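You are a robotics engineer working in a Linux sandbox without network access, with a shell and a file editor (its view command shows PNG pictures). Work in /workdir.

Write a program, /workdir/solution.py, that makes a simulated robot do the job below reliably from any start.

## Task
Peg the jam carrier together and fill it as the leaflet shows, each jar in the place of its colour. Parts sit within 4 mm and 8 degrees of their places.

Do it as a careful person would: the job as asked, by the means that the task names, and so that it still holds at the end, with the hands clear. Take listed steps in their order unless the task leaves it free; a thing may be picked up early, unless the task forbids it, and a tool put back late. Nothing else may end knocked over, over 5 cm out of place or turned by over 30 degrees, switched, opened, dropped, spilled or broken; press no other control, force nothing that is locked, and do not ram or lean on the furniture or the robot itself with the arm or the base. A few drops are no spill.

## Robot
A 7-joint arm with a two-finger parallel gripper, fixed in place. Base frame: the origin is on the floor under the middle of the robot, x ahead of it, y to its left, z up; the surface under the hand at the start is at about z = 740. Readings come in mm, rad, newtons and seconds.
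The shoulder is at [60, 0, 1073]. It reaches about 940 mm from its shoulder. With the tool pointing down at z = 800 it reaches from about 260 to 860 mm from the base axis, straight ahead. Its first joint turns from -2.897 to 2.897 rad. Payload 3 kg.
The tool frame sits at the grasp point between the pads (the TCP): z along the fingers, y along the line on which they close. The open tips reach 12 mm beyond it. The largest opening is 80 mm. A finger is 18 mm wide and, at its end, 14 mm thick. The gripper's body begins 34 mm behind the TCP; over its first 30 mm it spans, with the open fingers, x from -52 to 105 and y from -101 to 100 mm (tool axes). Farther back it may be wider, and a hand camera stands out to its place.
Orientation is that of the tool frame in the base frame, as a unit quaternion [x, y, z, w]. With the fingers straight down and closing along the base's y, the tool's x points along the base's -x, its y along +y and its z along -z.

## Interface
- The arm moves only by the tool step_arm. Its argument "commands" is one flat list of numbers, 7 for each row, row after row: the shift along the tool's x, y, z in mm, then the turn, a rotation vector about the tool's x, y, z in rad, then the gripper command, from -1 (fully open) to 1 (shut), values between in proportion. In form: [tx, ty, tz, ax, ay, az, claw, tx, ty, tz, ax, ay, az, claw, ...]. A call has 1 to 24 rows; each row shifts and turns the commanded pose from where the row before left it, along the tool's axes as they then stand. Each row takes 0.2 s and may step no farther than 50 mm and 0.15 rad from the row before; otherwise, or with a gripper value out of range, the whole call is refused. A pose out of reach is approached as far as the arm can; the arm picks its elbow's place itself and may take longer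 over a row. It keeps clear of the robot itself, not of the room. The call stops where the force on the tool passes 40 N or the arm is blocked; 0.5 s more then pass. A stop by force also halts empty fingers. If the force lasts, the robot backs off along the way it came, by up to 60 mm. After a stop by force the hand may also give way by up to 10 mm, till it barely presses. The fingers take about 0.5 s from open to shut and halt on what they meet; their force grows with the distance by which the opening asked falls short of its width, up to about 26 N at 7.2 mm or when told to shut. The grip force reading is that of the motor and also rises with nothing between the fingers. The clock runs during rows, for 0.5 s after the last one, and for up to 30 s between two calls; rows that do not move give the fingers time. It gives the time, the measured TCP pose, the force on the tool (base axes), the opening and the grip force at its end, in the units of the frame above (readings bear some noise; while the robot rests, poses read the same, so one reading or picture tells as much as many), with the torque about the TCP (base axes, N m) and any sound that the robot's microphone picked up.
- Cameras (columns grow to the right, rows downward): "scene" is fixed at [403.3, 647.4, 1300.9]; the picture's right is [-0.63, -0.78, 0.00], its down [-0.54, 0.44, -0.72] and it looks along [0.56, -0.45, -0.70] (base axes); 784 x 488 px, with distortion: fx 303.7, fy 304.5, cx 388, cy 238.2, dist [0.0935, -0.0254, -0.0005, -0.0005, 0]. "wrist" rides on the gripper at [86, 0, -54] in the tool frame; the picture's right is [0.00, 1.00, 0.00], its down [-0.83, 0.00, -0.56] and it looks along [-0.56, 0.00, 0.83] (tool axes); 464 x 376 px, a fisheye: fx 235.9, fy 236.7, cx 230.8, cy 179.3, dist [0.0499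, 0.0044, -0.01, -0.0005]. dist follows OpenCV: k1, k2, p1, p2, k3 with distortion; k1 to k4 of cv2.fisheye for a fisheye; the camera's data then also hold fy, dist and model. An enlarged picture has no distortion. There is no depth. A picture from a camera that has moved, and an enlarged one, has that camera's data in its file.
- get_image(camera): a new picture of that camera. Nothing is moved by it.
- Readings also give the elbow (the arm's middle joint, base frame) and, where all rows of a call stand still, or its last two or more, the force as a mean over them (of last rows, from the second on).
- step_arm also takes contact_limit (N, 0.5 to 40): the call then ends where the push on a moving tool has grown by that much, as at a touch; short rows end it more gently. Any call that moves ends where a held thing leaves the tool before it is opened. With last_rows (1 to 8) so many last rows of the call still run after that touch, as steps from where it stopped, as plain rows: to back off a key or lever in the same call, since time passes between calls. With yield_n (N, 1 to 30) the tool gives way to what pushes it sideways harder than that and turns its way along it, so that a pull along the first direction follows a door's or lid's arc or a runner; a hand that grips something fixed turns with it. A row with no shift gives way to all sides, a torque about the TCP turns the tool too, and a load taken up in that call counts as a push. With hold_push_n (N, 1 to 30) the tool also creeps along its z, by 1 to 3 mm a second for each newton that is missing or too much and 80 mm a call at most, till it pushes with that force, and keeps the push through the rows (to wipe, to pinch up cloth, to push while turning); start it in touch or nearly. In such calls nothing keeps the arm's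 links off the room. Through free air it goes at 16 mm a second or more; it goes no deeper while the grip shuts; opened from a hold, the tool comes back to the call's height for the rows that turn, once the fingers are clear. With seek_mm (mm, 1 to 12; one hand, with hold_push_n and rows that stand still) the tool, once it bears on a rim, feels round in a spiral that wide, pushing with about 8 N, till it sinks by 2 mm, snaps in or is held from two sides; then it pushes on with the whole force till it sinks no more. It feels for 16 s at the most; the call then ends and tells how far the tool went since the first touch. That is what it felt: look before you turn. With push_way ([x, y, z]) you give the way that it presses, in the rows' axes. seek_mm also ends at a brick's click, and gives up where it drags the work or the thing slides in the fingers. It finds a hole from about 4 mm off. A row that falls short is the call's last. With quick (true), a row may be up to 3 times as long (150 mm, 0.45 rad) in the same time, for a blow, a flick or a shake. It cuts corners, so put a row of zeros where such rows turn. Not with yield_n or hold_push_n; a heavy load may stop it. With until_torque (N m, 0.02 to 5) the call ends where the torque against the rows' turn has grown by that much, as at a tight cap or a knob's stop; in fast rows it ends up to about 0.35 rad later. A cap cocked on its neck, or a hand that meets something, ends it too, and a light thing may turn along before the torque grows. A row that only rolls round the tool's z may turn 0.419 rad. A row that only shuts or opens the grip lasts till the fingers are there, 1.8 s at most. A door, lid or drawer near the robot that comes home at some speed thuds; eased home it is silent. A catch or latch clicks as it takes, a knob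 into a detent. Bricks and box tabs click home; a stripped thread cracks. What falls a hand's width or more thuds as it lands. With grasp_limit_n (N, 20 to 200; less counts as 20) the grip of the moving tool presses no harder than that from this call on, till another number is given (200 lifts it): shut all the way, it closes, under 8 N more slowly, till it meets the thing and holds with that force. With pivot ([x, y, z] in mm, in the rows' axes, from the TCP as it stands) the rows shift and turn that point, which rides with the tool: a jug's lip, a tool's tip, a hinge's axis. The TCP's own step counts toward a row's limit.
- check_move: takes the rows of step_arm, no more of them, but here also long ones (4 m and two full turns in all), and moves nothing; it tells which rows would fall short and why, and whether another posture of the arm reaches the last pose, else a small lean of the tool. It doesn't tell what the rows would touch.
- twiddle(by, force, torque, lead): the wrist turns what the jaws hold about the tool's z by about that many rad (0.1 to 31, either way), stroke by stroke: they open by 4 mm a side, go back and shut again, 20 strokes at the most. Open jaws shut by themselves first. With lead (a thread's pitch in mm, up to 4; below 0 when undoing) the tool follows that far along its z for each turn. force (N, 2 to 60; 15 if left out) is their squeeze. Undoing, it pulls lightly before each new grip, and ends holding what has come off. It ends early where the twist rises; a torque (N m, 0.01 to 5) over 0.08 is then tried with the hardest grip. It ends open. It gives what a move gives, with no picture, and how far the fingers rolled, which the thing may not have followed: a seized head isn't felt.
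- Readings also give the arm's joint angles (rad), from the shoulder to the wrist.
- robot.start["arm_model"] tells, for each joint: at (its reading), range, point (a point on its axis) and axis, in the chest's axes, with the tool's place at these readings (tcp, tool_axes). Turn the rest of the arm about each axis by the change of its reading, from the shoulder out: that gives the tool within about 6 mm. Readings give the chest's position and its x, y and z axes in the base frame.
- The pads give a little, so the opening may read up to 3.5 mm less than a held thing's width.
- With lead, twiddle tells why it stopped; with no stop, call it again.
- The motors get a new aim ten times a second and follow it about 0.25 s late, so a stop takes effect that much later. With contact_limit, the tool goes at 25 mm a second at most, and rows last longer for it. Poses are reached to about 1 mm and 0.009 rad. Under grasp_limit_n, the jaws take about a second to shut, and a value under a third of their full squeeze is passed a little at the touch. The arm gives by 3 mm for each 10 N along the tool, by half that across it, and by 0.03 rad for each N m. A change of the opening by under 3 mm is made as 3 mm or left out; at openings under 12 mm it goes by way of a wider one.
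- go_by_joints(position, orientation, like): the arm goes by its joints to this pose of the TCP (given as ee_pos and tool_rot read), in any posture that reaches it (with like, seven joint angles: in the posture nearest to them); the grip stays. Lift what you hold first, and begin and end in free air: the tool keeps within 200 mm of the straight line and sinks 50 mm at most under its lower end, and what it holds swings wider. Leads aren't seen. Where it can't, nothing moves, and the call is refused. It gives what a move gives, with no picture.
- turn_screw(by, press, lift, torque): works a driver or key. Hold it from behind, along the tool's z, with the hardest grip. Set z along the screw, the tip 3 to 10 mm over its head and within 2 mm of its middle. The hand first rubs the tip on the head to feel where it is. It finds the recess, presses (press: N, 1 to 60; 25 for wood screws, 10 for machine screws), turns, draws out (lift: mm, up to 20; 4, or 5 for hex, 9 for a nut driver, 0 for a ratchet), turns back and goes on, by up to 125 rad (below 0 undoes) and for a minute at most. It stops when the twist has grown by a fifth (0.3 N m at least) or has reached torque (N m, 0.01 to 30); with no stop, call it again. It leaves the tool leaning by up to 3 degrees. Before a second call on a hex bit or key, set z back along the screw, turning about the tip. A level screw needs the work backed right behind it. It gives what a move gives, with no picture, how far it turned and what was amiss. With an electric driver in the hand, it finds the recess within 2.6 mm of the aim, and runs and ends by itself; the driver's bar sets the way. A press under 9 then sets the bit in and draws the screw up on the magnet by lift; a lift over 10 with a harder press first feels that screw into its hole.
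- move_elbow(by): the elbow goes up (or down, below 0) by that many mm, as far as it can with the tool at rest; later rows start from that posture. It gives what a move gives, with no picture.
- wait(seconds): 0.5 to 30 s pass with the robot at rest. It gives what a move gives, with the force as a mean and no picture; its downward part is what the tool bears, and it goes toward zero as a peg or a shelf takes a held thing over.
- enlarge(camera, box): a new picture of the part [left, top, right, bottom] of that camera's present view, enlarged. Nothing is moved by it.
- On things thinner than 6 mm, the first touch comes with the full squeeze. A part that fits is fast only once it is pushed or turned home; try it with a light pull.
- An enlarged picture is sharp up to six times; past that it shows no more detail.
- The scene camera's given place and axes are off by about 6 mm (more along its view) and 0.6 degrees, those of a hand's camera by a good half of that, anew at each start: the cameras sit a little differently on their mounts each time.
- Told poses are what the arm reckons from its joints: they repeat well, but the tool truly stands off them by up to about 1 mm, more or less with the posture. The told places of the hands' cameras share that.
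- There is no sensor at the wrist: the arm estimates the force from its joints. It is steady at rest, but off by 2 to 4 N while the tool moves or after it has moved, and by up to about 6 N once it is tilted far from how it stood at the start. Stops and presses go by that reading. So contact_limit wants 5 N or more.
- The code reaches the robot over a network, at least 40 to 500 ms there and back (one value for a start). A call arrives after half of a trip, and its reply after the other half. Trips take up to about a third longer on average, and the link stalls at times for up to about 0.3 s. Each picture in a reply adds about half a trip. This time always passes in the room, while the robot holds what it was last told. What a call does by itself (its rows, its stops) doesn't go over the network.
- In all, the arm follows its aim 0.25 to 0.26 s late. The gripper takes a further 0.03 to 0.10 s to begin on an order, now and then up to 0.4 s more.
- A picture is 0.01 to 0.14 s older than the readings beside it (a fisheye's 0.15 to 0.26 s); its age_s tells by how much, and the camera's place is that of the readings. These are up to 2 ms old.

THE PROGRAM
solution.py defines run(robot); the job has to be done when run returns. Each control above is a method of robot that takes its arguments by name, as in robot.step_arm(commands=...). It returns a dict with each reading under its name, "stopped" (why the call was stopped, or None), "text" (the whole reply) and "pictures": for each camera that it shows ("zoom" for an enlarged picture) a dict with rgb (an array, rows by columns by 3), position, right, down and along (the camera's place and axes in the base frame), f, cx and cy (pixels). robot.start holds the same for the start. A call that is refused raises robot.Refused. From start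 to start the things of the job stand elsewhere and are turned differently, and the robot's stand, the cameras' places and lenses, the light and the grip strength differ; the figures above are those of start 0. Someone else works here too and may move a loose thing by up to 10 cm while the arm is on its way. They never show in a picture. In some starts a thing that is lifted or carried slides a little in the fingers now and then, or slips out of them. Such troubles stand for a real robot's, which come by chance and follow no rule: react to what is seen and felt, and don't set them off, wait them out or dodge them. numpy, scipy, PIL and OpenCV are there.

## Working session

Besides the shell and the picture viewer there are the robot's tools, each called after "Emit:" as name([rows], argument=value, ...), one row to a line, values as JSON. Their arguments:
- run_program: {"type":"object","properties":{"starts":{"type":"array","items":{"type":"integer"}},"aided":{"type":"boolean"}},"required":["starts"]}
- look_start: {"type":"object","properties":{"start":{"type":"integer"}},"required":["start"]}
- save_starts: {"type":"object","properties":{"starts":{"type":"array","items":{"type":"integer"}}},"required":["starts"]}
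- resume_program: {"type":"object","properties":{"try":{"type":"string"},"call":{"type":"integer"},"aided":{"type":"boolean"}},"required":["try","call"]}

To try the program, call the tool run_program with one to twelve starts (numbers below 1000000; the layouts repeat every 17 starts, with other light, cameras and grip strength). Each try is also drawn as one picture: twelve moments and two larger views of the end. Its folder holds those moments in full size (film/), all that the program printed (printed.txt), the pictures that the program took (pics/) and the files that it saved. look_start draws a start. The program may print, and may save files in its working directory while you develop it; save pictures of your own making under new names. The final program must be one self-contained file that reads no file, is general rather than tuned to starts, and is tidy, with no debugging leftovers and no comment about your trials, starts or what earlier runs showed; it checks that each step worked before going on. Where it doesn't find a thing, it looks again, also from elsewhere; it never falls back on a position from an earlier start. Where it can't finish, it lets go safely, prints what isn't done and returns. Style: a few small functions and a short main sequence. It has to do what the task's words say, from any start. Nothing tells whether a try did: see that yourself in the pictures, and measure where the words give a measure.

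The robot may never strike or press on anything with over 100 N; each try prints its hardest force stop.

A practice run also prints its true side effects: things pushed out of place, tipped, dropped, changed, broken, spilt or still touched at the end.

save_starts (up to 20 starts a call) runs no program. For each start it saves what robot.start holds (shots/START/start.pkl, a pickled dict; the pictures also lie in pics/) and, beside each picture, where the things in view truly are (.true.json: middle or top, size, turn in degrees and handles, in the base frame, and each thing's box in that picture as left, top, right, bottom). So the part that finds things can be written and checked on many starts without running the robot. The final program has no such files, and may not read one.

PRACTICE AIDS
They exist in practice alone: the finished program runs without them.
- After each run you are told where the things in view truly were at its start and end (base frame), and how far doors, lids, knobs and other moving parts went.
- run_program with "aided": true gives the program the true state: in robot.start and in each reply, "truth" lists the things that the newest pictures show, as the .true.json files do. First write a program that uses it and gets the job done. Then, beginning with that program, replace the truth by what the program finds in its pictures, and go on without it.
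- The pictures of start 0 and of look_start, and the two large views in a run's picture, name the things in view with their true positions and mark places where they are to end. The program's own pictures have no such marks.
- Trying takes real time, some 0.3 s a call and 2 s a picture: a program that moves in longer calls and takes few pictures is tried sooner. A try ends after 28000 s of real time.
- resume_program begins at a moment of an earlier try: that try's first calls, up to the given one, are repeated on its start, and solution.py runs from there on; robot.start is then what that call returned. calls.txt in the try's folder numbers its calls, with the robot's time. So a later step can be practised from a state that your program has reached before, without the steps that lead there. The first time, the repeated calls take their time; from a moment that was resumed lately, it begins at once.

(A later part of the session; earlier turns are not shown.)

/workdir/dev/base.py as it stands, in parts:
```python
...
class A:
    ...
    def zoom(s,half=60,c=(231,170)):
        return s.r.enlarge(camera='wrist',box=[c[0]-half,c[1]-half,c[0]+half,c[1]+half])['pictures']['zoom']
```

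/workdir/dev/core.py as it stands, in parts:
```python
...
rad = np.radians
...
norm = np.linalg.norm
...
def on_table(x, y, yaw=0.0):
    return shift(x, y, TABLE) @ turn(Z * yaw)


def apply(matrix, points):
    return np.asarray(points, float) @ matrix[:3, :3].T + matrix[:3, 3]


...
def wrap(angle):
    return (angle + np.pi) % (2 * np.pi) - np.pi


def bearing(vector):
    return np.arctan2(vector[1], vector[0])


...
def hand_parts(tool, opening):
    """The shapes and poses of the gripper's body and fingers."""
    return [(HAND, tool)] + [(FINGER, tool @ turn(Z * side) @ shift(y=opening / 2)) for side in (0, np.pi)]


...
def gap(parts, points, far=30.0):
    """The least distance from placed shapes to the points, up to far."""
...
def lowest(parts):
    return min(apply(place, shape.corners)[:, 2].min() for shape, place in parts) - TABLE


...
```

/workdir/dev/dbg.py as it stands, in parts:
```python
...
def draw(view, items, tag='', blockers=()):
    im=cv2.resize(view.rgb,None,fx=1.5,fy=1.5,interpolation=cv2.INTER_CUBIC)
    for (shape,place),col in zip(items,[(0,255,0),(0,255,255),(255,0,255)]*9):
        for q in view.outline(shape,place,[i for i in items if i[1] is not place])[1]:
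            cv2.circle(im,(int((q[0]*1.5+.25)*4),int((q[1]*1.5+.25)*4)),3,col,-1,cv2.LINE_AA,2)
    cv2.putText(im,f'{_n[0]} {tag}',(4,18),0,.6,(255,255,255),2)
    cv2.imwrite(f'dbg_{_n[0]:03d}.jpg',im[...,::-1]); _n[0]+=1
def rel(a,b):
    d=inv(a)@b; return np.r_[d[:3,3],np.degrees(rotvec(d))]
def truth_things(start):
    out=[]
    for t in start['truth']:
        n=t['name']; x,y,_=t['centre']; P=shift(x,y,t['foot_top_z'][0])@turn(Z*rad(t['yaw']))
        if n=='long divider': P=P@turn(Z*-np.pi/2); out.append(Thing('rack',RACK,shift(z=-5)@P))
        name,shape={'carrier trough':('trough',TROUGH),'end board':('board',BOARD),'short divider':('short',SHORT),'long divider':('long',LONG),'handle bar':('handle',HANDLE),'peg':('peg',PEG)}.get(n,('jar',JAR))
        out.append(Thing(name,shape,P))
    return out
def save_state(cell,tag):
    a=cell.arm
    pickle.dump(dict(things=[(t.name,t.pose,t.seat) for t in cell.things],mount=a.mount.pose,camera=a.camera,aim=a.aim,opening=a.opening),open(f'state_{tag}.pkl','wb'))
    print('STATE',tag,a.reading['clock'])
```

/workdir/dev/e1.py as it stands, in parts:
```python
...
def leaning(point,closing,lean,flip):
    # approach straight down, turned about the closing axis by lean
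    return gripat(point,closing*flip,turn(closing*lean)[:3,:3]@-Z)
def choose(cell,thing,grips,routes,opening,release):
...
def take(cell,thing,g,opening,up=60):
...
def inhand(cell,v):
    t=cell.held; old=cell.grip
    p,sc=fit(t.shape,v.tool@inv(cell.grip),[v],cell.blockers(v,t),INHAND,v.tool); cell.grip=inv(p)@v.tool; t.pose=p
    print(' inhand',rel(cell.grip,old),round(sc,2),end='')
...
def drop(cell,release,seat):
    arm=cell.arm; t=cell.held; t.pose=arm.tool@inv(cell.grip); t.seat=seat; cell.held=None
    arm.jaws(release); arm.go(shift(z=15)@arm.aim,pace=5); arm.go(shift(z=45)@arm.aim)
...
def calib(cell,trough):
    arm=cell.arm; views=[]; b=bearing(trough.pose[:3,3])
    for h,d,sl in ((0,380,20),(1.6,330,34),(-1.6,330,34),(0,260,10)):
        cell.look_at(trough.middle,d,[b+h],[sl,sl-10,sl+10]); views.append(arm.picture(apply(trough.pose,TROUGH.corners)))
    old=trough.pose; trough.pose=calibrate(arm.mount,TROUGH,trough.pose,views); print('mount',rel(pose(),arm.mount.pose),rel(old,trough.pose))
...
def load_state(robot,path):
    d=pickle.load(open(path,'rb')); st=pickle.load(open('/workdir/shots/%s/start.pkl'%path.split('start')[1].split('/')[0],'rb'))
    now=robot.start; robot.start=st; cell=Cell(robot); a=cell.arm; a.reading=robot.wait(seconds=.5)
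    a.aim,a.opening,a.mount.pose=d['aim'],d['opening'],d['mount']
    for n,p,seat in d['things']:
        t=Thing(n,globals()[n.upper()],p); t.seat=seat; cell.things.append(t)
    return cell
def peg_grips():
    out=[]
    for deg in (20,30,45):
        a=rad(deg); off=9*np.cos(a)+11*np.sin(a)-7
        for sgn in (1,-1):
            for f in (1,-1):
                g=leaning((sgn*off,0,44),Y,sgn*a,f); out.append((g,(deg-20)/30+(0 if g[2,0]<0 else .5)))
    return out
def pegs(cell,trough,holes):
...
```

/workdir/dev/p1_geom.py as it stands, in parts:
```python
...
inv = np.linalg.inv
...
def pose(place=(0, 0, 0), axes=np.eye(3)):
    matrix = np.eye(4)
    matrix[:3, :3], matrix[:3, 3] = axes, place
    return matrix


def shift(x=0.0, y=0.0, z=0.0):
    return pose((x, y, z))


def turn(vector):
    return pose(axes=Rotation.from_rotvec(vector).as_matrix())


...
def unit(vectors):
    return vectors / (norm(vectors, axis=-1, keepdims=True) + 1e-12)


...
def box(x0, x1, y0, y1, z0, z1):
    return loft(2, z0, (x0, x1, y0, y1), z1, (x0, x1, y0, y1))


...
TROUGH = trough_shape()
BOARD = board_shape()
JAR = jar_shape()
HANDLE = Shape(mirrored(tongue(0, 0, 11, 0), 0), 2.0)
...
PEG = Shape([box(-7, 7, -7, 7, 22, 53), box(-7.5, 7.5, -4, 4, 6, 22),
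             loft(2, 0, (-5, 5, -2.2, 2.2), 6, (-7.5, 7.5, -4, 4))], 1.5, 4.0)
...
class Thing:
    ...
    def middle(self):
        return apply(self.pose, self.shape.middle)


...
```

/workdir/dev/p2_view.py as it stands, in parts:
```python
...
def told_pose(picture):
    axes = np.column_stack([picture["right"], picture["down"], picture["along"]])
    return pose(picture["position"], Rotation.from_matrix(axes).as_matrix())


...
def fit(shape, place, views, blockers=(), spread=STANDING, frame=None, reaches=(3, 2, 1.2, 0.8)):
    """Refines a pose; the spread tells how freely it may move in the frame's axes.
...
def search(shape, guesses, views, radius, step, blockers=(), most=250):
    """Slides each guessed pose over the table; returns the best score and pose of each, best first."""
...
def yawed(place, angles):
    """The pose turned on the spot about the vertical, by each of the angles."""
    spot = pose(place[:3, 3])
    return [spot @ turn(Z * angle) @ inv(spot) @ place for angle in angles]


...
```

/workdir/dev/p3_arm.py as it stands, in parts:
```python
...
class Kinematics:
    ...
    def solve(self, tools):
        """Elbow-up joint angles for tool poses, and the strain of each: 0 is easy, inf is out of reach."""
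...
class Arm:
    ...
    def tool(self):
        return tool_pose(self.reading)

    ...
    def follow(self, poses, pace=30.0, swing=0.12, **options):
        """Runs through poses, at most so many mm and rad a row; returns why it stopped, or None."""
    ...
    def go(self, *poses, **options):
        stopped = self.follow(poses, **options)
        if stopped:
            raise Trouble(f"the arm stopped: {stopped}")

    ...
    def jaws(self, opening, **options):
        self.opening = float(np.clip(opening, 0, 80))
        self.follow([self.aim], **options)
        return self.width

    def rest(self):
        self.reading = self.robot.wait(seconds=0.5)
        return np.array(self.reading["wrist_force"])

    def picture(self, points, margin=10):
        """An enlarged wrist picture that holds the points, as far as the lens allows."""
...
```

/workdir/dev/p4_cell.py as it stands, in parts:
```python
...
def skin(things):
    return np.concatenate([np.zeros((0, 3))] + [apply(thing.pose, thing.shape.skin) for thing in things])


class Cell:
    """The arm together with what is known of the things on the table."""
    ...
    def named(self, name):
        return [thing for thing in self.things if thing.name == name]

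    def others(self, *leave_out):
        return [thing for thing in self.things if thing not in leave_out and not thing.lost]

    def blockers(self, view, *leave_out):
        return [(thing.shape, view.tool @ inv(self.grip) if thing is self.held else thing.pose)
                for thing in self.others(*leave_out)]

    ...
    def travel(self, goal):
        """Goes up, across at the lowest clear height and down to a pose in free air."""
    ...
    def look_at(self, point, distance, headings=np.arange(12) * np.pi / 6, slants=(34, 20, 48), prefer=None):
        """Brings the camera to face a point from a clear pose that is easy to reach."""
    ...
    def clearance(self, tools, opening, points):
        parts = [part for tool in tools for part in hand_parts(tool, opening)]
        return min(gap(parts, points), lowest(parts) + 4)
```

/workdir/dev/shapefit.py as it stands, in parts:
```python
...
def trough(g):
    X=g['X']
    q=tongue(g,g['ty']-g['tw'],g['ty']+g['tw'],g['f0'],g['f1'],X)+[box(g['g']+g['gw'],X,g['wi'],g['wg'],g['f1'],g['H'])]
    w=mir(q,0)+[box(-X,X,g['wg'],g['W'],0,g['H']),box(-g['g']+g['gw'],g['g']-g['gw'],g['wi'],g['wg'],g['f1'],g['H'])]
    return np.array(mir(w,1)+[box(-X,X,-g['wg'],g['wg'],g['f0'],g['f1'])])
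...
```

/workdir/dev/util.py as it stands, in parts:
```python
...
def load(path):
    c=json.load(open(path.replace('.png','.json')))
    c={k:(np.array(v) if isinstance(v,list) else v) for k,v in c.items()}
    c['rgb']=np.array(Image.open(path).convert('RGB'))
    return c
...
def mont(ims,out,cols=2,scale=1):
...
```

View /tmp/a.png

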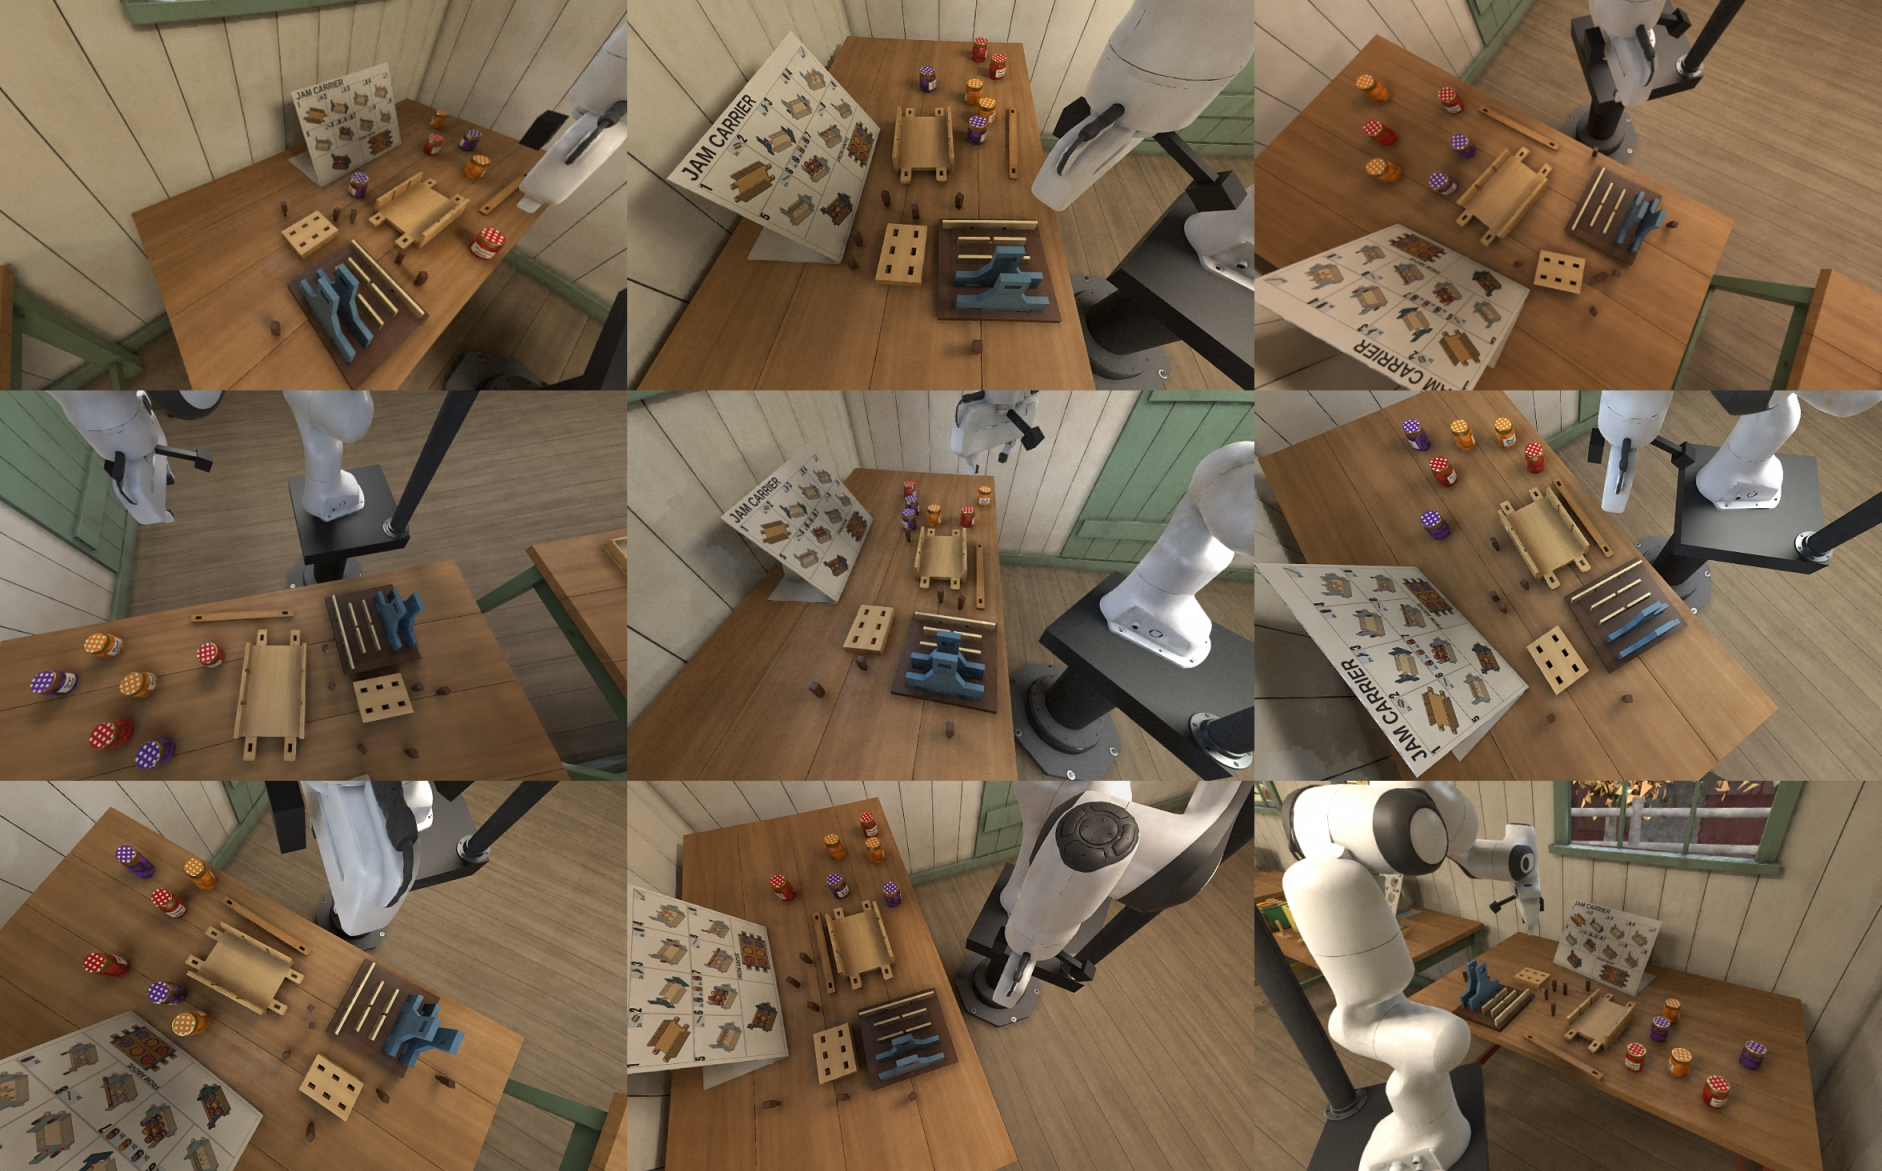

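View /tmp/b.png

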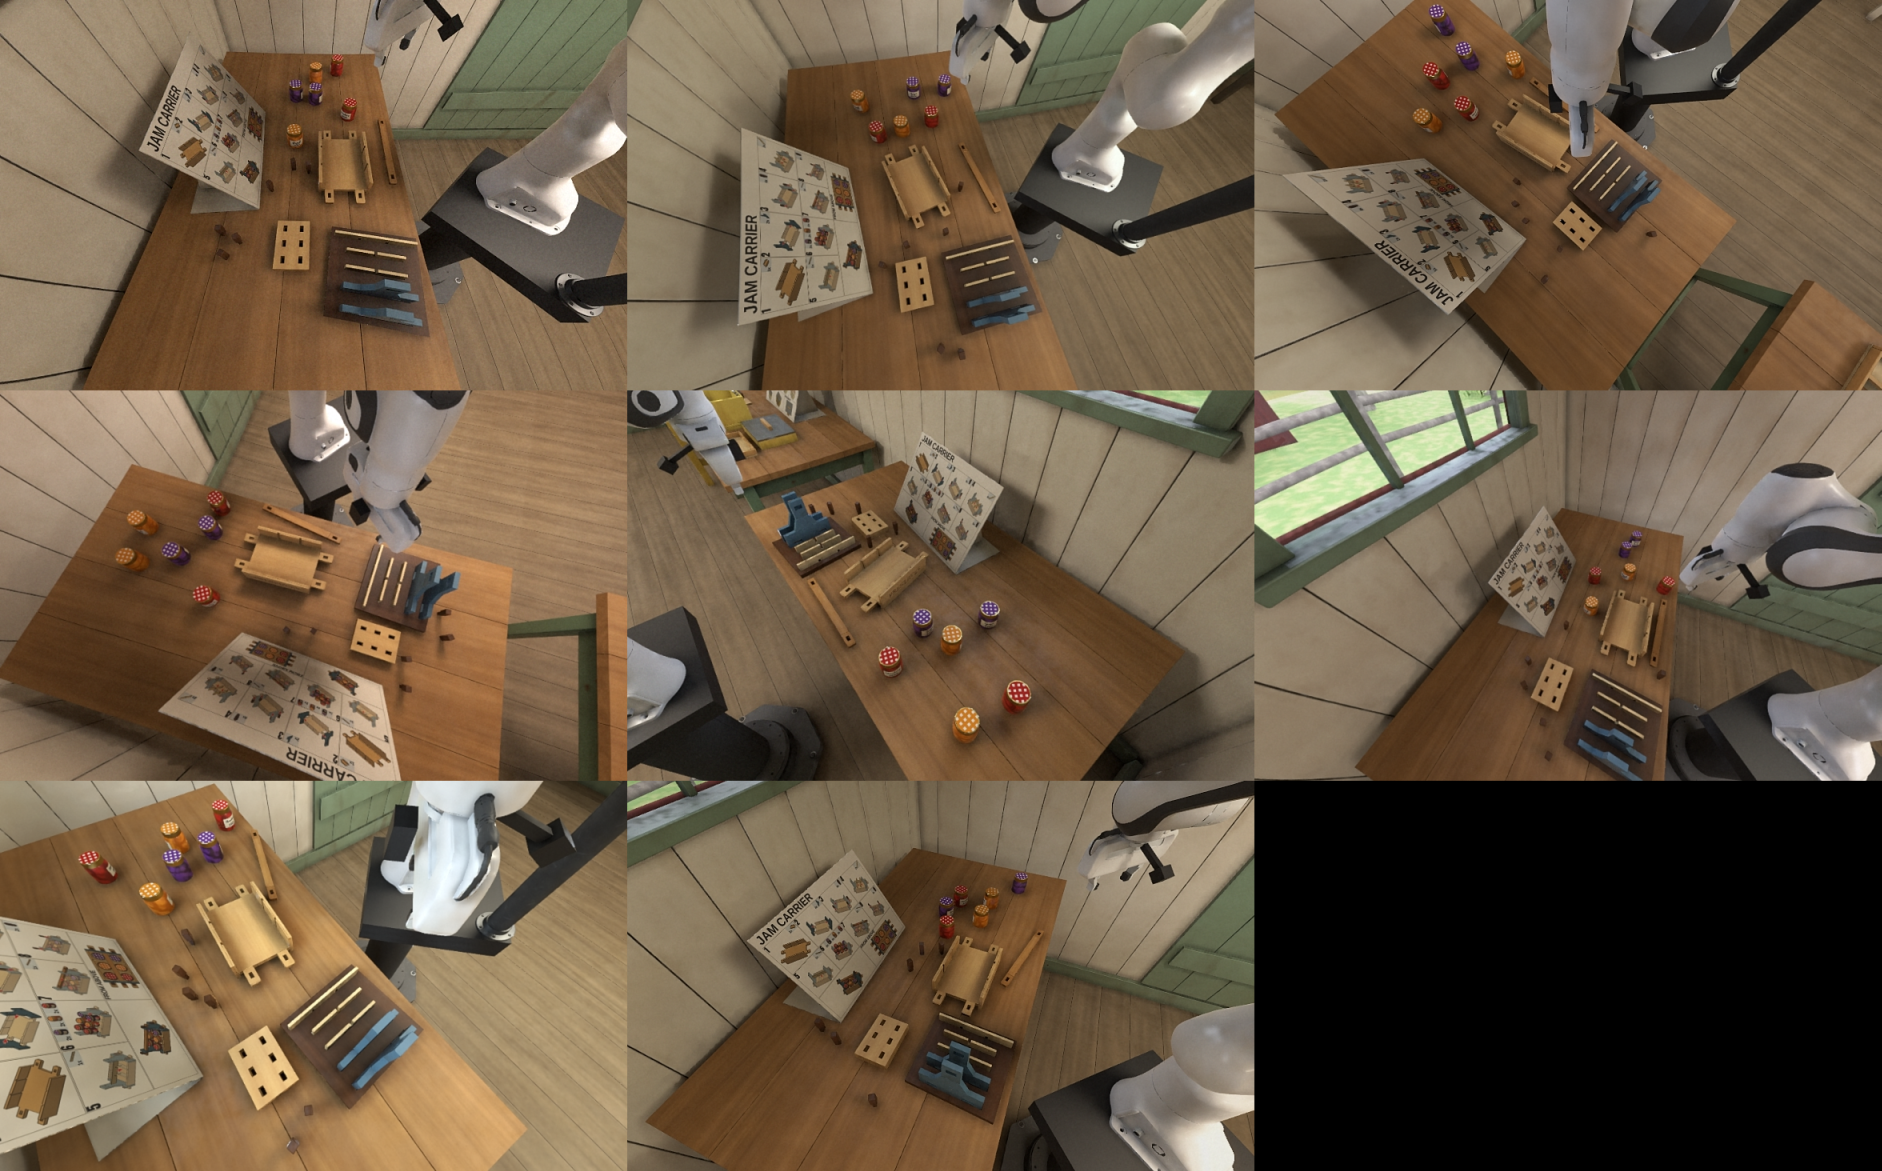

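```bash
cd /workdir/dev; cat > t2.py <<'E'
from core import *
for i in range(17):
    st=pickle.load(open(f'../shots/{i}/start.pkl','rb'))
    import json
    tr={}
    for cam in ('scene','wrist'):
        d=json.load(open(f'../shots/{i}/pics/000_{cam}.true.json'))
        for t in (d if isinstance(d,list) else d['things']): tr[(t['name'],tuple(t['centre']))]=t
    T=list(tr.values())
    g=lambda n:[t for t in T if t['name']==n]
    rack=g('long divider')[0]; ry=rack['yaw']-90
    t=g('carrier trough')[0]; P=on_table(*t['centre'][:2],rad(t['yaw']))
    sh=np.array([60,0,0]); ends=[norm((apply(P,(x,0,0))-sh)[:2]) for x in (-410,-155,0,155,410)]
    print(i,'rel yaw',round(np.degrees(wrap(rad(t['yaw']-ry)))),'dist along axis',np.round(ends),'axis vs radial',round(np.degrees(wrap(rad(t['yaw'])-bearing(P[:3,3]-sh)))), 'n',len(T))
E
python t2.py; cat ../runs/011_start0/printed.txt | cut -c1-200 | head -50
```

```text
0 rel yaw 2 dist along axis [735. 584. 532. 523. 602.] axis vs radial -102 n 16
1 rel yaw 2 dist along axis [639. 650. 704. 785. 958.] axis vs radial -64 n 16
2 rel yaw -100 dist along axis [1047.  793.  639.  485.  237.] axis vs radial 173 n 16
3 rel yaw -103 dist along axis [1045.  792.  639.  488.  248.] axis vs radial -169 n 16
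4 rel yaw 7 dist along axis [554. 509. 542. 613. 784.] axis vs radial -70 n 16
5 rel yaw 1 dist along axis [608. 529. 537. 588. 737.] axis vs radial -79 n 16
6 rel yaw 1 dist along axis [659. 589. 597. 644. 784.] axis vs radial -79 n 16
7 rel yaw 3 dist along axis [668. 556. 537. 563. 684.] axis vs radial -89 n 16
8 rel yaw -99 dist along axis [988. 735. 582. 430. 192.] axis vs radial -170 n 16
9 rel yaw 7 dist along axis [579. 480. 480. 527. 679.] axis vs radial -81 n 16
10 rel yaw 11 dist along axis [609. 545. 562. 619. 773.] axis vs radial -76 n 16
11 rel yaw 10 dist along axis [587. 519. 536. 595. 753.] axis vs radial -75 n 16
12 rel yaw 4 dist along axis [657. 512. 471. 480. 591.] axis vs radial -96 n 16
13 rel yaw 101 dist along axis [ 272.  476.  619.  767. 1014.] axis vs radial 20 n 16
14 rel yaw 4 dist along axis [589. 504. 511. 562. 715.] axis vs radial -79 n 16
15 rel yaw -10 dist along axis [621. 510. 497. 531. 666.] axis vs radial -86 n 16
16 rel yaw 1 dist along axis [528. 491. 530. 608. 787.] axis vs radial -67 n 16
mount [ 2.05  2.89  5.69 -0.36  0.03 -0.11] [-0.41  0.2   0.   -0.    0.    0.02]
STATE cal 26.4
choose board 0 None
choose board 1 [np.float64(0.2217744434050507), np.float64(23.0), 30.0]
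 hover [-0.8   0.41 -0.   -0.08 -0.07 -0.42] 0.94
 width 42.1 25.8 [-2.5  1.1 -2.1]
 lifted [-1.1  1.2 -1.8] 42.1
 inhand [-0.11 -0.    0.2   0.07  0.26  0.11] 0.87 inhand [ 0.53  0.19  0.2   0.01 -0.28  0.01] 0.93 trough [ 0.25  0.44  0.16 -0.   -0.02  0.05] 0.97 held in trough [ 155.04    0.12   39.9     0.41  
 inhand [-0.42  0.11 -0.02  0.05  0.26 -0.02] 0.91 trough [-0.02 -0.15  0.09 -0.   -0.01 -0.  ] 0.96 held in trough [ 154.24   -0.74    3.6    -0.4    -0.46 -179.91]
 inhand [-0.18  0.09  0.06  0.05 -0.14 -0.09] 0.91 trough [-0.6   0.38  0.09 -0.   -0.01  0.22] 0.93 held in trough [140.12  -0.7    0.05  -0.31   0.03 179.88]
[-1.9, -0.7, -3.4]
 inhand [-0.4  -0.19 -0.16 -0.05  0.53  0.01] 0.91 trough [-2.11 -0.04 -0.04 -0.    0.01  0.29] 0.96 held in trough [109.    -0.36   0.27   0.51  -0.06 179.58]
[-1.0, -0.1, -3.2]
 trough [-0.27  0.24  0.09 -0.   -0.01 -0.04] 0.96 held in trough 
 RESULT board [109.8   -0.07  -1.11   0.65   0.05 179.55] 0.88
choose board 0 None
choose board 1 [np.float64(0.19354870018550996), 30.0, 30.0]
 hover [-0.56 -0.33 -0.   -0.09  0.   -0.43] 0.93
 width 42.1 26.2 [-4.2  1.7 -0.1]
 lifted [-1.5 -0.9  0.3] 42.1
 inhand [-0.37 -0.07  0.29  0.01  0.3  -0.24] 0.89 inhand [ 0.39  0.1   0.12  0.05 -0.1   0.01] 0.98 trough [ 0.5  -0.84  0.23  0.    0.02 -0.05] 0.91 held in trough [-155.29    0.84   39.91   -0.02  
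 inhand [-0.39 -0.01 -0.04 -0.    0.11  0.09] 0.95 trough [ 0.2   0.06  0.04  0.    0.01 -0.  ] 0.96 held in trough [-154.9     0.      4.     -0.02   -0.14    0.14]
 inhand [-0.11  0.02 -0.2  -0.05 -0.21  0.03] 0.93 trough [-0.3  -0.21  0.03 -0.    0.   -0.24] 0.58 held in trough [-137.75   -0.67   -0.14   -0.08    0.07    0.36]
[-2.6, 3.0, -0.7]
 inhand [-0.22 -0.03 -0.03  0.09  0.34  0.08] 0.93 trough [-1.39 -0.24  0.09  0.    0.   -0.02] 0.52 held in trough [-105.3    -0.62    0.38   -0.07   -0.19   -0.19]
[-2.9, 2.4, -3.9]
 trough [ 4.9   0.03  0.01  0.   -0.   -0.03] 0.62 held in trough 
 RESULT board [-108.29   -0.35   -0.18    0.03   -1.18   -0.87] 0.69
STATE boards 111.3
choose peg 0 None
choose peg 0 None
choose peg 0 None
choose peg 0 None
choose peg 0 None
choose peg 0 None
no peg
STATE pegs 111.3
choose short 17 [np.float64(1.4588597821410834), np.float64(7.999999999999982), np.float64(3.95436832821963)]
[  0.    52.    29.   127.28 127.28   0.  ]
 hover [ 1.01 -1.08  0.    0.    0.   -0.38] 0.99
 width 5.8 25.9 [-2.4 -1.1  0.9]
 lifted [-4.3 -0.4  1.2] 6.1
 inhand [ 0.44  0.5  -0.8   0.    0.1   0.09] 0.88 trough [ 2.73  0.36 -0.17  0.    0.01 -0.03] 0.89 held in trough [-37.77   0.2   95.2    0.11  -0.    -0.34]
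 inhand [ 0.76 -0.06 -0.38  0.03  0.11  0.01] 0.84 trough [ 0.1   0.34 -0.03 -0.    0.    0.03] 0.9 held in trough [-35.74   0.52  63.1    0.22   0.03  -0.38]
None
 inhand [ 0.33 -0.08 -0.26  0.02  0.16  0.02] 0.92 trough [-0.13  0.05  0.02 -0.01  0.   -0.07] 0.95 held in trough [-35.11   0.39  52.21   0.27   0.04  -0.21]
[-3.4, 1.6, 0.6]
None
 inhand [ 0.32  0.09  0.18  0.04  0.06 -0.  ] 0.96 trough [ 0.04  0.42 -0.02 -0.   -0.   -0.05] 0.95 held in trough [-35.07   0.2   38.09   0.33   0.08  -0.16]
[-2.5, 1.1, 0.5]
```

```bash
cd /workdir; python -c "
import sys; sys.path.insert(0,'dev')
from util import *
mont(sorted(glob.glob('runs/003_start0/pics/*zoom.png')),'/tmp/a.png',2,1)
"; grep -n "111\.\|26\.4" runs/011_start0/calls.txt; cat shots/2/pics/000_scene.true.json | head -c 1200
```

```text
16:16 26.4 s wait
17:17 26.4 s enlarge
82:82 111.3 s wait
83:83 111.4 s enlarge
{"time_s": 0.0, "things": [{"name": "carrier trough", "centre": [521.0, 442.0, 770.0], "size": [292.0, 154.0, 60.0], "yaw": -143.0, "tilt": 0, "foot_top_z": [740.0, 800.0], "box": [251, 182, 372, 309]}, {"name": "end board", "centre": [172.0, 635.0, 826.0], "size": [12.0, 154.0, 162.0], "yaw": -43.0, "tilt": 0, "foot_top_z": [745.0, 907.0], "box": [466, 248, 517, 316]}, {"name": "short divider", "centre": [234.0, 576.0, 763.0], "size": [6.0, 141.0, 36.0], "yaw": -43.0, "tilt": 0, "foot_top_z": [745.0, 781.0], "box": [434, 236, 464, 293]}, {"name": "end board", "centre": [202.0, 606.0, 826.0], "size": [12.0, 154.0, 162.0], "yaw": -43.0, "tilt": 0, "foot_top_z": [745.0, 907.0], "box": [449, 239, 494, 306]}, {"name": "short divider", "centre": [264.0, 549.0, 763.0], "size": [6.0, 141.0, 36.0], "yaw": -43.0, "tilt": 0, "foot_top_z": [745.0, 781.0], "box": [418, 228, 448, 285]}, {"name": "long divider",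 "centre": [293.0, 521.0, 763.0], "size": [202.0, 6.0, 36.0], "yaw": 47.0, "tilt": 0, "foot_top_z": [745.0, 781.0], "box": [397, 209, 439, 289]}, {"name": "handle bar", "centre": [440.0, 235.0, 746.0], "size": [292.0, 22.0, 12.0], "yaw": -44.0, "tilt": 0, "foot_top_z": [740.0, 752.0], "bo
```

View /tmp/a.png

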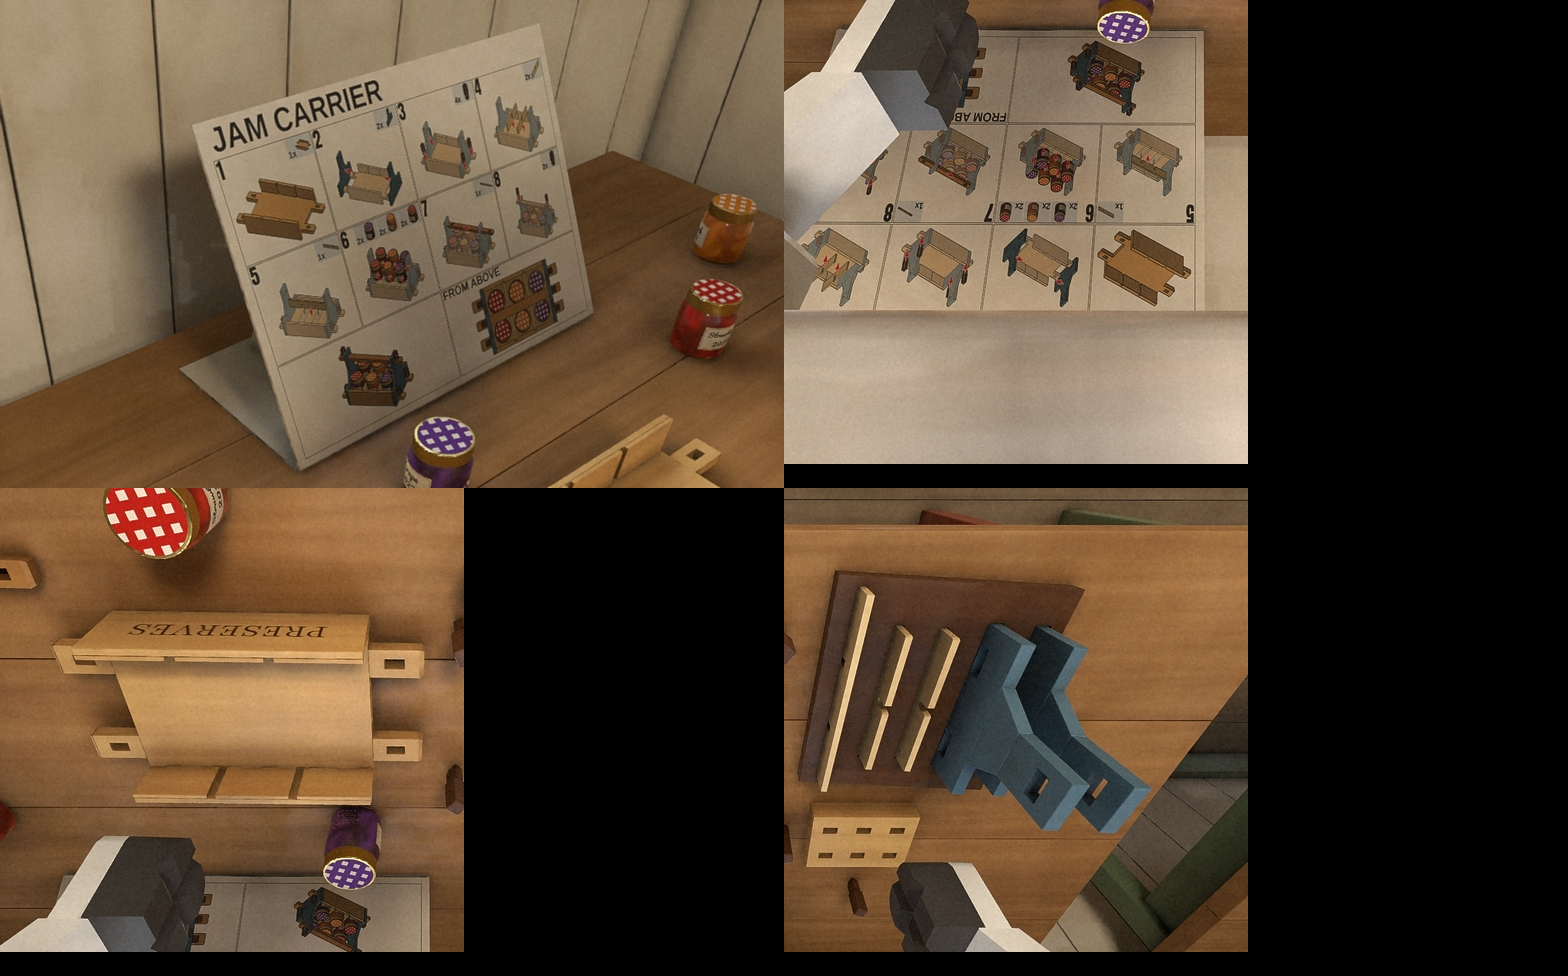

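```bash
cd /workdir/dev; cat > e3.py <<'E'
def both(cell,trough,pts,tag):
    v=cell.arm.picture(pts); old=trough.pose
    if cell.held: inhand(cell,v)
    bl=cell.blockers(v,trough,*[t for t in cell.things if t.seat is not None and t.name!='board'])
    P=search(TROUGH,yawed(old,rad([-1,0,1])),[v],6,1.0,bl)[0][1]
    P,sc=fit(TROUGH,P,[v],cell.blockers(v,trough),(20,20,.3,.001,.001,.3))
    for t in cell.things:
        if t.seat is not None: t.pose=P@inv(old)@t.pose
    trough.pose=P
    print(' trough',rel(old,P),round(sc,2), 'held in trough',rel(P,cell.held.pose) if cell.held else '')
    draw(v,[(TROUGH,P)]+[(t.shape,t.pose) for t in cell.things if t is cell.held or t.seat is not None],tag)
    return v
def refit_boards(cell,trough,v):
    for b in cell.named('board'):
        p=search(BOARD,[b.pose],[v],5,1.0,cell.blockers(v,b))[0][1]
        b.pose,sc=fit(BOARD,p,[v],cell.blockers(v,b),(5,5,.3,.003,.03,.05),p); print(' board',rel(trough.pose,b.pose),round(sc,2))
def push(cell,trough):
    arm=cell.arm
    for b in cell.named('board'):
        end=turn(Z*(0 if (inv(trough.pose)@b.pose)[0,3]>0 else np.pi))
        a=rad(30); reach=9*np.cos(a)+11*np.sin(a)
        at=lambda x,z:trough.pose@end@leaning((114+reach+x,0,z),Y,a,1)
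        if (inv(trough.pose@end)@at(0,0))[0,0]<0: at=lambda x,z:trough.pose@end@leaning((114+reach+x,0,z),Y,a,-1)
        print('clear',cell.clearance([at(15,45)],0,skin(cell.others())))
        arm.jaws(0); cell.travel(at(25,100)); pts=apply(trough.pose@end,box(80,160,-77,77,0,60))
        refit_boards(cell,trough,both(cell,trough,pts,'prepush'))
        arm.go(at(12,42),pace=10); print(arm.follow([at(-2,42)],pace=2,contact_limit=10),arm.reading['wrist_force']); arm.go(at(12,42),at(25,100),pace=15)
        refit_boards(cell,trough,both(cell,trough,pts,'pushed'))
def run(robot):
    cell=load_state(robot,'/workdir/runs/011_start0/state_boards.pkl'); trough=cell.named('trough')[0]
    cell.look_at(trough.middle,380,slants=(10,20)); v=both(cell,trough,apply(trough.pose,box(-150,150,-80,80,0,162)),'all'); refit_boards(cell,trough,v)
    push(cell,trough); save_state(cell,'boards')
    pegs(cell,trough,[(x,y,2) for x in (-122.5,122.5) for y in (-45,45)]); save_state(cell,'pegs')
E
cat p1_geom.py p2_view.py p3_arm.py p4_cell.py dbg.py e1.py e3.py > ../solution.py
```

```text
(no output)
```

Emit:
resume_program(try="011_start0", call=83, aided=true)

```text
start 0: the program crashed; ended at 150 s after 23 calls; force stops 0; side effects: jc end1 is still touched; jc jar2 is still touched; picture: runs/012_start0/film.png
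truly, at the start (base frame, mm): carrier trough middle [583.0, 99.0, 770.0], turned -91.0 degrees; end board middle [522.0, 511.0, 826.0], turned -93.0 degrees; short divider middle [517.0, 426.0, 763.0], turned -93.0 degrees; end board middle [519.0, 469.0, 826.0], turned -93.0 degrees; short divider middle [515.0, 386.0, 763.0], turned -93.0 degrees; long divider middle [512.0, 346.0, 763.0], turned -3.0 degrees; handle bar middle [468.0, -191.0, 746.0], turned -91.0 degrees; peg middle [455.0, 286.0, 766.0], turned 53.0 degrees; peg middle [568.0, 594.0, 766.0], turned 44.0 degrees; peg middle [516.0, 276.0, 766.0], turned -154.0 degrees; peg middle [814.0, 412.0, 766.0], turned 160.0 degrees; peg middle [673.0, 276.0, 766.0], turned 144.0 degrees; peg middle [707.0, 306.0, 766.0], turned 98.0 degrees; strawberry jam jar middle [413.0, 83.0, 773.0], turned -170.0 degrees; strawberry jam jar middle [737.0, -209.0, 773.0], turned -100.0 degrees; peach jam jar middle [574.0, -199.0, 773.0], turned -63.0 degrees
truly, at the end (base frame, mm): carrier trough middle [583.0, 90.0, 770.0], turned -90.0 degrees; end board middle [584.0, 203.0, 821.0], turned -90.0 degrees; short divider middle [517.0, 426.0, 763.0], turned -93.0 degrees; end board middle [582.0, -18.0, 821.0], turned 90.0 degrees; short divider middle [515.0, 386.0, 763.0], turned -93.0 degrees; long divider middle [513.0, 347.0, 763.0], turned -3.0 degrees; handle bar middle [468.0, -191.0, 746.0], turned -91.0 degrees; peg middle [455.0, 286.0, 766.0], turned 53.0 degrees; peg middle [568.0, 594.0, 766.0], turned 44.0 degrees; peg middle [516.0, 276.0, 766.0], turned -154.0 degrees; peg middle [814.0, 412.0, 766.0], turned 160.0 degrees; peg middle [673.0, 276.0, 766.0], turned 144.0 degrees; peg middle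 [707.0, 306.0, 766.0], turned 98.0 degrees; strawberry jam jar middle [413.0, 83.0, 773.0], turned -170.0 degrees; strawberry jam jar middle [737.0, -209.0, 773.0], turned -100.0 degrees; peach jam jar middle [575.0, -197.0, 774.0], turned -63.0 degrees
 trough [ 2.53  0.24 -0.14 -0.    0.01  0.05] 0.91 held in trough 
 board [-112.86   -0.45   -0.29    0.02   -0.06   -0.28] 0.96
 board [107.76   0.63  -1.14   0.33   0.04 179.98] 0.93
clear -3.6788416277785245
 trough [ 0.36  0.09 -0.28  0.    0.02 -0.04] 0.93 held in trough 
 board [-112.49   -0.55   -0.13    0.01   -0.18   -0.08] 0.94
 board [107.83  -4.37  -1.14   0.33   0.04 179.98] 0.0
None [-2.7, 1.2, 1.4]
 trough [ 6.22 -0.07 -0.18  0.    0.03  0.16] 0.92 held in trough 
 board [-113.18   -0.55   -0.02   -0.     -0.27   -0.  ] 0.96
 board [107.88  -9.37  -1.15   0.33   0.04 179.98] 0.0
clear -12.93748228281801
 trough [-0.47  0.37  0.42 -0.   -0.02 -0.04] 0.75 held in trough 
 board [-110.23    3.49   -0.02   -0.     -0.27   -0.  ] 0.0
 board [ 105.78   -4.63   -1.09    1.72   -0.05 -179.98] 0.38
Traceback (most recent call last):
  File "solution.py", line 816, in run
    push(cell,trough); save_state(cell,'boards')
    ~~~~^^^^^^^^^^^^^
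  File "solution.py", line 811, in push
    arm.go(at(12,42),pace=10); print(arm.follow([at(-2,42)],pace=2,contact_limit=10),arm.reading['wrist_force']); arm.go(at(12,42),at(25,100),pace=15)
    ~~~~~~^^^^^^^^^^^^^^^^^^^
  File "solution.py", line 515, in go
    raise Trouble(f"the arm stopped: {stopped}")
<run_path>.Trouble: the arm stopped: it fell short
```

```bash
cd /workdir/dev; sed -n '/== 2 /,/== 3 /p' ../layouts.txt; cat > e4.py <<'E'
def snap(cell,tag,pts):
    c=cell.arm.robot.start['pictures']['scene']; q=apply(inv(told_pose(c)),pts); uv=q[:,:2]/q[:,2:]*c['f']+(c['cx'],c['cy'])
    lo,hi=uv.min(0)-25,uv.max(0)+25
    im=cell.arm.robot.enlarge(camera='scene',box=[int(max(0,lo[0])),int(max(0,lo[1])),int(min(783,hi[0])),int(min(487,hi[1]))])['pictures']['zoom']['rgb']
    cv2.imwrite(f'snap_{tag}.jpg',im[...,::-1])
def run(robot):
    cell=Cell(robot); arm=cell.arm; cell.things=truth_things(robot.start); trough=cell.named('trough')[0]
    calib(cell,trough)
    # handle
    h=cell.named('handle')[0]
    grips=[(leaning((s*133,0,13.5),Y,s*rad(10),f),0) for s in (1,-1) for f in (1,-1)]
    grips=[(g,c) for g,c in grips if g[2,0]<0]
    g,r=choose(cell,h,grips,[[h.pose]],40,40); p0=h.pose; take(cell,h,g,40)
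    for k in range(2):
        v=arm.picture(apply(arm.tool@inv(cell.grip),HANDLE.corners)); inhand(cell,v); draw(v,[(HANDLE,h.pose)],'held'); print(rel(p0,h.pose)); snap(cell,f'handle{k}',apply(h.pose,HANDLE.corners))
        arm.go(shift(z=80)@arm.aim,shift(z=80,x=60)@arm.aim,arm.aim,pace=30)
    arm.go(shift(z=2)@p0@g,pace=10); drop(cell,40,None)
    # jar
    j=cell.named('jar')[0]; g,r=choose(cell,j,[(turn(Z*k*np.pi/6)@leaning((0,0,57),Y,0,1),0) for k in range(12)],[[j.pose]],70,70); p0=j.pose
    take(cell,j,g,70); print('F',arm.rest()); v=arm.picture(apply(arm.tool@inv(cell.grip),JAR.corners)); draw(v,[(JAR,arm.tool@inv(cell.grip))],'held')
    arm.go(shift(z=.5)@p0@g,pace=8); drop(cell,70,None)
    # peg
    pegs_=[p for p in cell.named('peg') if p.pose[2,3]<741]
    for peg in sorted(pegs_,key=lambda p:norm(p.middle[:2]))[:3]:
        o=choose(cell,peg,peg_grips(),[[peg.pose]],34,34)
        if not o: continue
        g,r=o; take(cell,peg,g,34); p0=peg.pose
        v=arm.picture(apply(arm.tool@inv(cell.grip),PEG.corners)); inhand(cell,v); draw(v,[(PEG,peg.pose)],'held')
        arm.go(shift(z=10)@p0@cell.grip,pace=10); print(arm.follow([shift(z=-.5)@p0@cell.grip],pace=2,contact_limit=5)); print(arm.rest())
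        drop(cell,34,None); v=arm.picture(apply(p0,PEG.corners)); draw(v,[(PEG,p0)],'stood')
    # trough
    grips=[(leaning((0,s*72,42),Y,0,f),0) for s in (1,-1) for f in (1,-1)]
    goal=shift(*-unit(trough.pose[:3,3]*[1,1,0])*30)@trough.pose@turn(Z*rad(-35))
    g,r=choose(cell,trough,grips,[[trough.pose]],34,34); p0=trough.pose
    take(cell,trough,g,34); arm.go(shift(z=40)@arm.aim,pace=10); print('F',arm.rest(),arm.reading['torque'])
    v=arm.picture(apply(arm.tool@inv(cell.grip),TROUGH.corners)); pp,sc=fit(TROUGH,v.tool@inv(cell.grip),[v],(),(3,1,3,.1,.1,.05),v.tool,(8,5,3,2,1)); print('sag',rel(v.tool@inv(cell.grip),pp),sc); draw(v,[(TROUGH,pp)],'held'); snap(cell,'trough',apply(pp,TROUGH.corners))
    arm.go(shift(z=90)@goal@g,pace=10,swing=.05); print(arm.follow([shift(z=0)@goal@g],pace=4,contact_limit=12)); drop(cell,34,None)
    cell.look_at(goal[:3,3],380); v=arm.picture(apply(goal,TROUGH.corners)); draw(v,[(TROUGH,goal)],'put')
E
cat p1_geom.py p2_view.py p3_arm.py p4_cell.py dbg.py e1.py e4.py > ../solution.py
```

```text
== 2 [233.0, 368.6, 1077.6] [-0.001, 1.0, 0.0, 0.0] [ 399.6  648.5 1459.4] [-0.0664 -0.2508 -0.9658] 304.3 235.9 [-0.2, -0.1, 1073.0]
    carrier trough [521.0, 442.0, 770.0] -143.0 
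    end board [172.0, 635.0, 826.0] -43.0 
    end board [202.0, 606.0, 826.0] -43.0 
    handle bar [440.0, 235.0, 746.0] -44.0 
    long divider [293.0, 521.0, 763.0] 47.0 
    peach jam jar [839.0, 13.0, 773.0] 60.0 
    peg [94.0, 653.0, 766.0] -39.0 
    peg [233.0, 389.0, 766.0] -29.0 
    peg [283.0, 735.0, 766.0] 46.0 
    peg [329.0, 736.0, 747.0] -79.0 
    peg [367.0, 803.0, 766.0] -146.0 
    peg [527.0, 644.0, 766.0] 153.0 
    short divider [234.0, 576.0, 763.0] -43.0 
    short divider [264.0, 549.0, 763.0] -43.0 
    strawberry jam jar [619.0, 109.0, 773.0] 171.0 
    strawberry jam jar [833.0, 169.0, 773.0] 28.0 
== 3 [423.6, 237.0, 1080.9] [0.001, 1.0, 0.001, 0.0] [ 219.5  647.5 1459.7] [-0.0786 -0.4199 -0.9042] 320.9 235.9 [0.1, -0.1, 1073.0]
```

Emit:
run_program(starts=[2], aided=true)

```text
start 2: the program crashed; ended at 31 s after 17 calls; force stops 0; side effects: none; picture: runs/013_start2/film.png
truly, at the start (base frame, mm): carrier trough middle [521.0, 442.0, 770.0], turned -143.0 degrees; end board middle [172.0, 635.0, 826.0], turned -43.0 degrees; short divider middle [234.0, 576.0, 763.0], turned -43.0 degrees; end board middle [202.0, 606.0, 826.0], turned -43.0 degrees; short divider middle [264.0, 549.0, 763.0], turned -43.0 degrees; long divider middle [293.0, 521.0, 763.0], turned 47.0 degrees; handle bar middle [440.0, 235.0, 746.0], turned -44.0 degrees; peg middle [527.0, 644.0, 766.0], turned 153.0 degrees; peg middle [329.0, 736.0, 747.0], turned -79.0 degrees; peg middle [283.0, 735.0, 766.0], turned 46.0 degrees; peg middle [94.0, 653.0, 766.0], turned -39.0 degrees; peg middle [233.0, 389.0, 766.0], turned -29.0 degrees; peg middle [367.0, 803.0, 766.0], turned -146.0 degrees; strawberry jam jar middle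 [833.0, 169.0, 773.0], turned 28.0 degrees; strawberry jam jar middle [619.0, 109.0, 773.0], turned 171.0 degrees; peach jam jar middle [839.0, 13.0, 773.0], turned 60.0 degrees
truly, at the end (base frame, mm): carrier trough middle [521.0, 442.0, 770.0], turned -143.0 degrees; end board middle [172.0, 635.0, 826.0], turned -43.0 degrees; short divider middle [234.0, 576.0, 763.0], turned -43.0 degrees; end board middle [202.0, 606.0, 826.0], turned -43.0 degrees; short divider middle [264.0, 549.0, 763.0], turned -43.0 degrees; long divider middle [293.0, 521.0, 763.0], turned 47.0 degrees; handle bar middle [440.0, 235.0, 746.0], turned -44.0 degrees; peg middle [527.0, 644.0, 766.0], turned 153.0 degrees; peg middle [329.0, 736.0, 747.0], turned -79.0 degrees; peg middle [283.0, 735.0, 766.0], turned 46.0 degrees; peg middle [94.0, 653.0, 766.0], turned -39.0 degrees; peg middle [233.0, 389.0, 766.0], turned -29.0 degrees; peg middle [367.0, 803.0, 766.0], turned -146.0 degrees; strawberry jam jar middle [833.0, 169.0, 773.0], turned 28.0 degrees; strawberry jam jar middle [619.0, 109.0, 773.0], turned 171.0 degrees; peach jam jar middle [839.0, 13.0, 773.0], turned 60.0 degrees
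mount [ 1.96 -2.29 -0.01 -0.17 -0.38  0.07] [-0.72 -1.39  0.   -0.    0.   -0.43]
choose handle 0 None
Traceback (most recent call last):
  File "solution.py", line 797, in run
    g,r=choose(cell,h,grips,[[h.pose]],40,40); p0=h.pose; take(cell,h,g,40)
    ^^^
TypeError: cannot unpack non-iterable NoneType object
```

```bash
cd /workdir/dev; cat p1_geom.py p2_view.py p3_arm.py p4_cell.py dbg.py e1.py > core.py; cat > t3.py <<'E'
from core import *
import json
class R: pass
r=R(); r.start=pickle.load(open('../shots/2/start.pkl','rb')); r.start['truth']=json.load(open('../shots/2/pics/000_scene.true.json'))['things']
cell=Cell(r); cell.things=truth_things(r.start); h=cell.named('handle')[0]
for s in (1,-1):
  for f in (1,-1):
    g=leaning((s*133,0,13.5),Y,s*rad(10),f); q,st=cell.arm.kinematics.solve([h.pose@g])
    print(s,f,round(g[2,0],2),st,q[0],[(t.name,round(gap(hand_parts(h.pose@g,40),skin([t])),1)) for t in cell.others(h) if gap(hand_parts(h.pose@g,40),skin([t]))<20],lowest(hand_parts(h.pose@g,40)))
print(cell.arm.kinematics.limits, cell.arm.kinematics.points)
E
python t3.py
```

```text
1 1 0.17 [0.01] [0.28 0.52 0.   2.29 0.36 0.44 0.72] [('jar', np.float64(1.6))] 1.1042811178633656
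1 -1 -0.17 [0.01] [ 0.28  0.52  0.    2.29  0.36  0.44 -2.42] [('jar', np.float64(-7.4))] 1.1042811178633656
-1 1 -0.17 [inf] [ 0.87  0.43 -0.05  2.51 -0.64  0.25  2.08] [('trough', np.float64(13.9)), ('peg', np.float64(8.4))] 1.1042811178633656
-1 -1 0.17 [0.05] [ 0.82  0.43 -0.01  2.51 -0.7   0.27 -0.88] [('trough', np.float64(13.9))] 1.1042811178633656
[[-2.86 -1.73 -2.86  0.1  -2.86 -0.58 -3.65]
 [ 2.86  1.73  2.86  3.04  2.86  3.12  2.08]] [[  59.8    -0.09 1073.  ]
 [  59.8    -0.09 1073.  ]
 [   1.42 -119.3  1359.8 ]
 [  33.21  -51.49 1394.4 ]
 [ 195.04  289.04 1284.5 ]
 [ 195.04  289.04 1284.5 ]
 [ 232.83  368.55 1177.5 ]]
```

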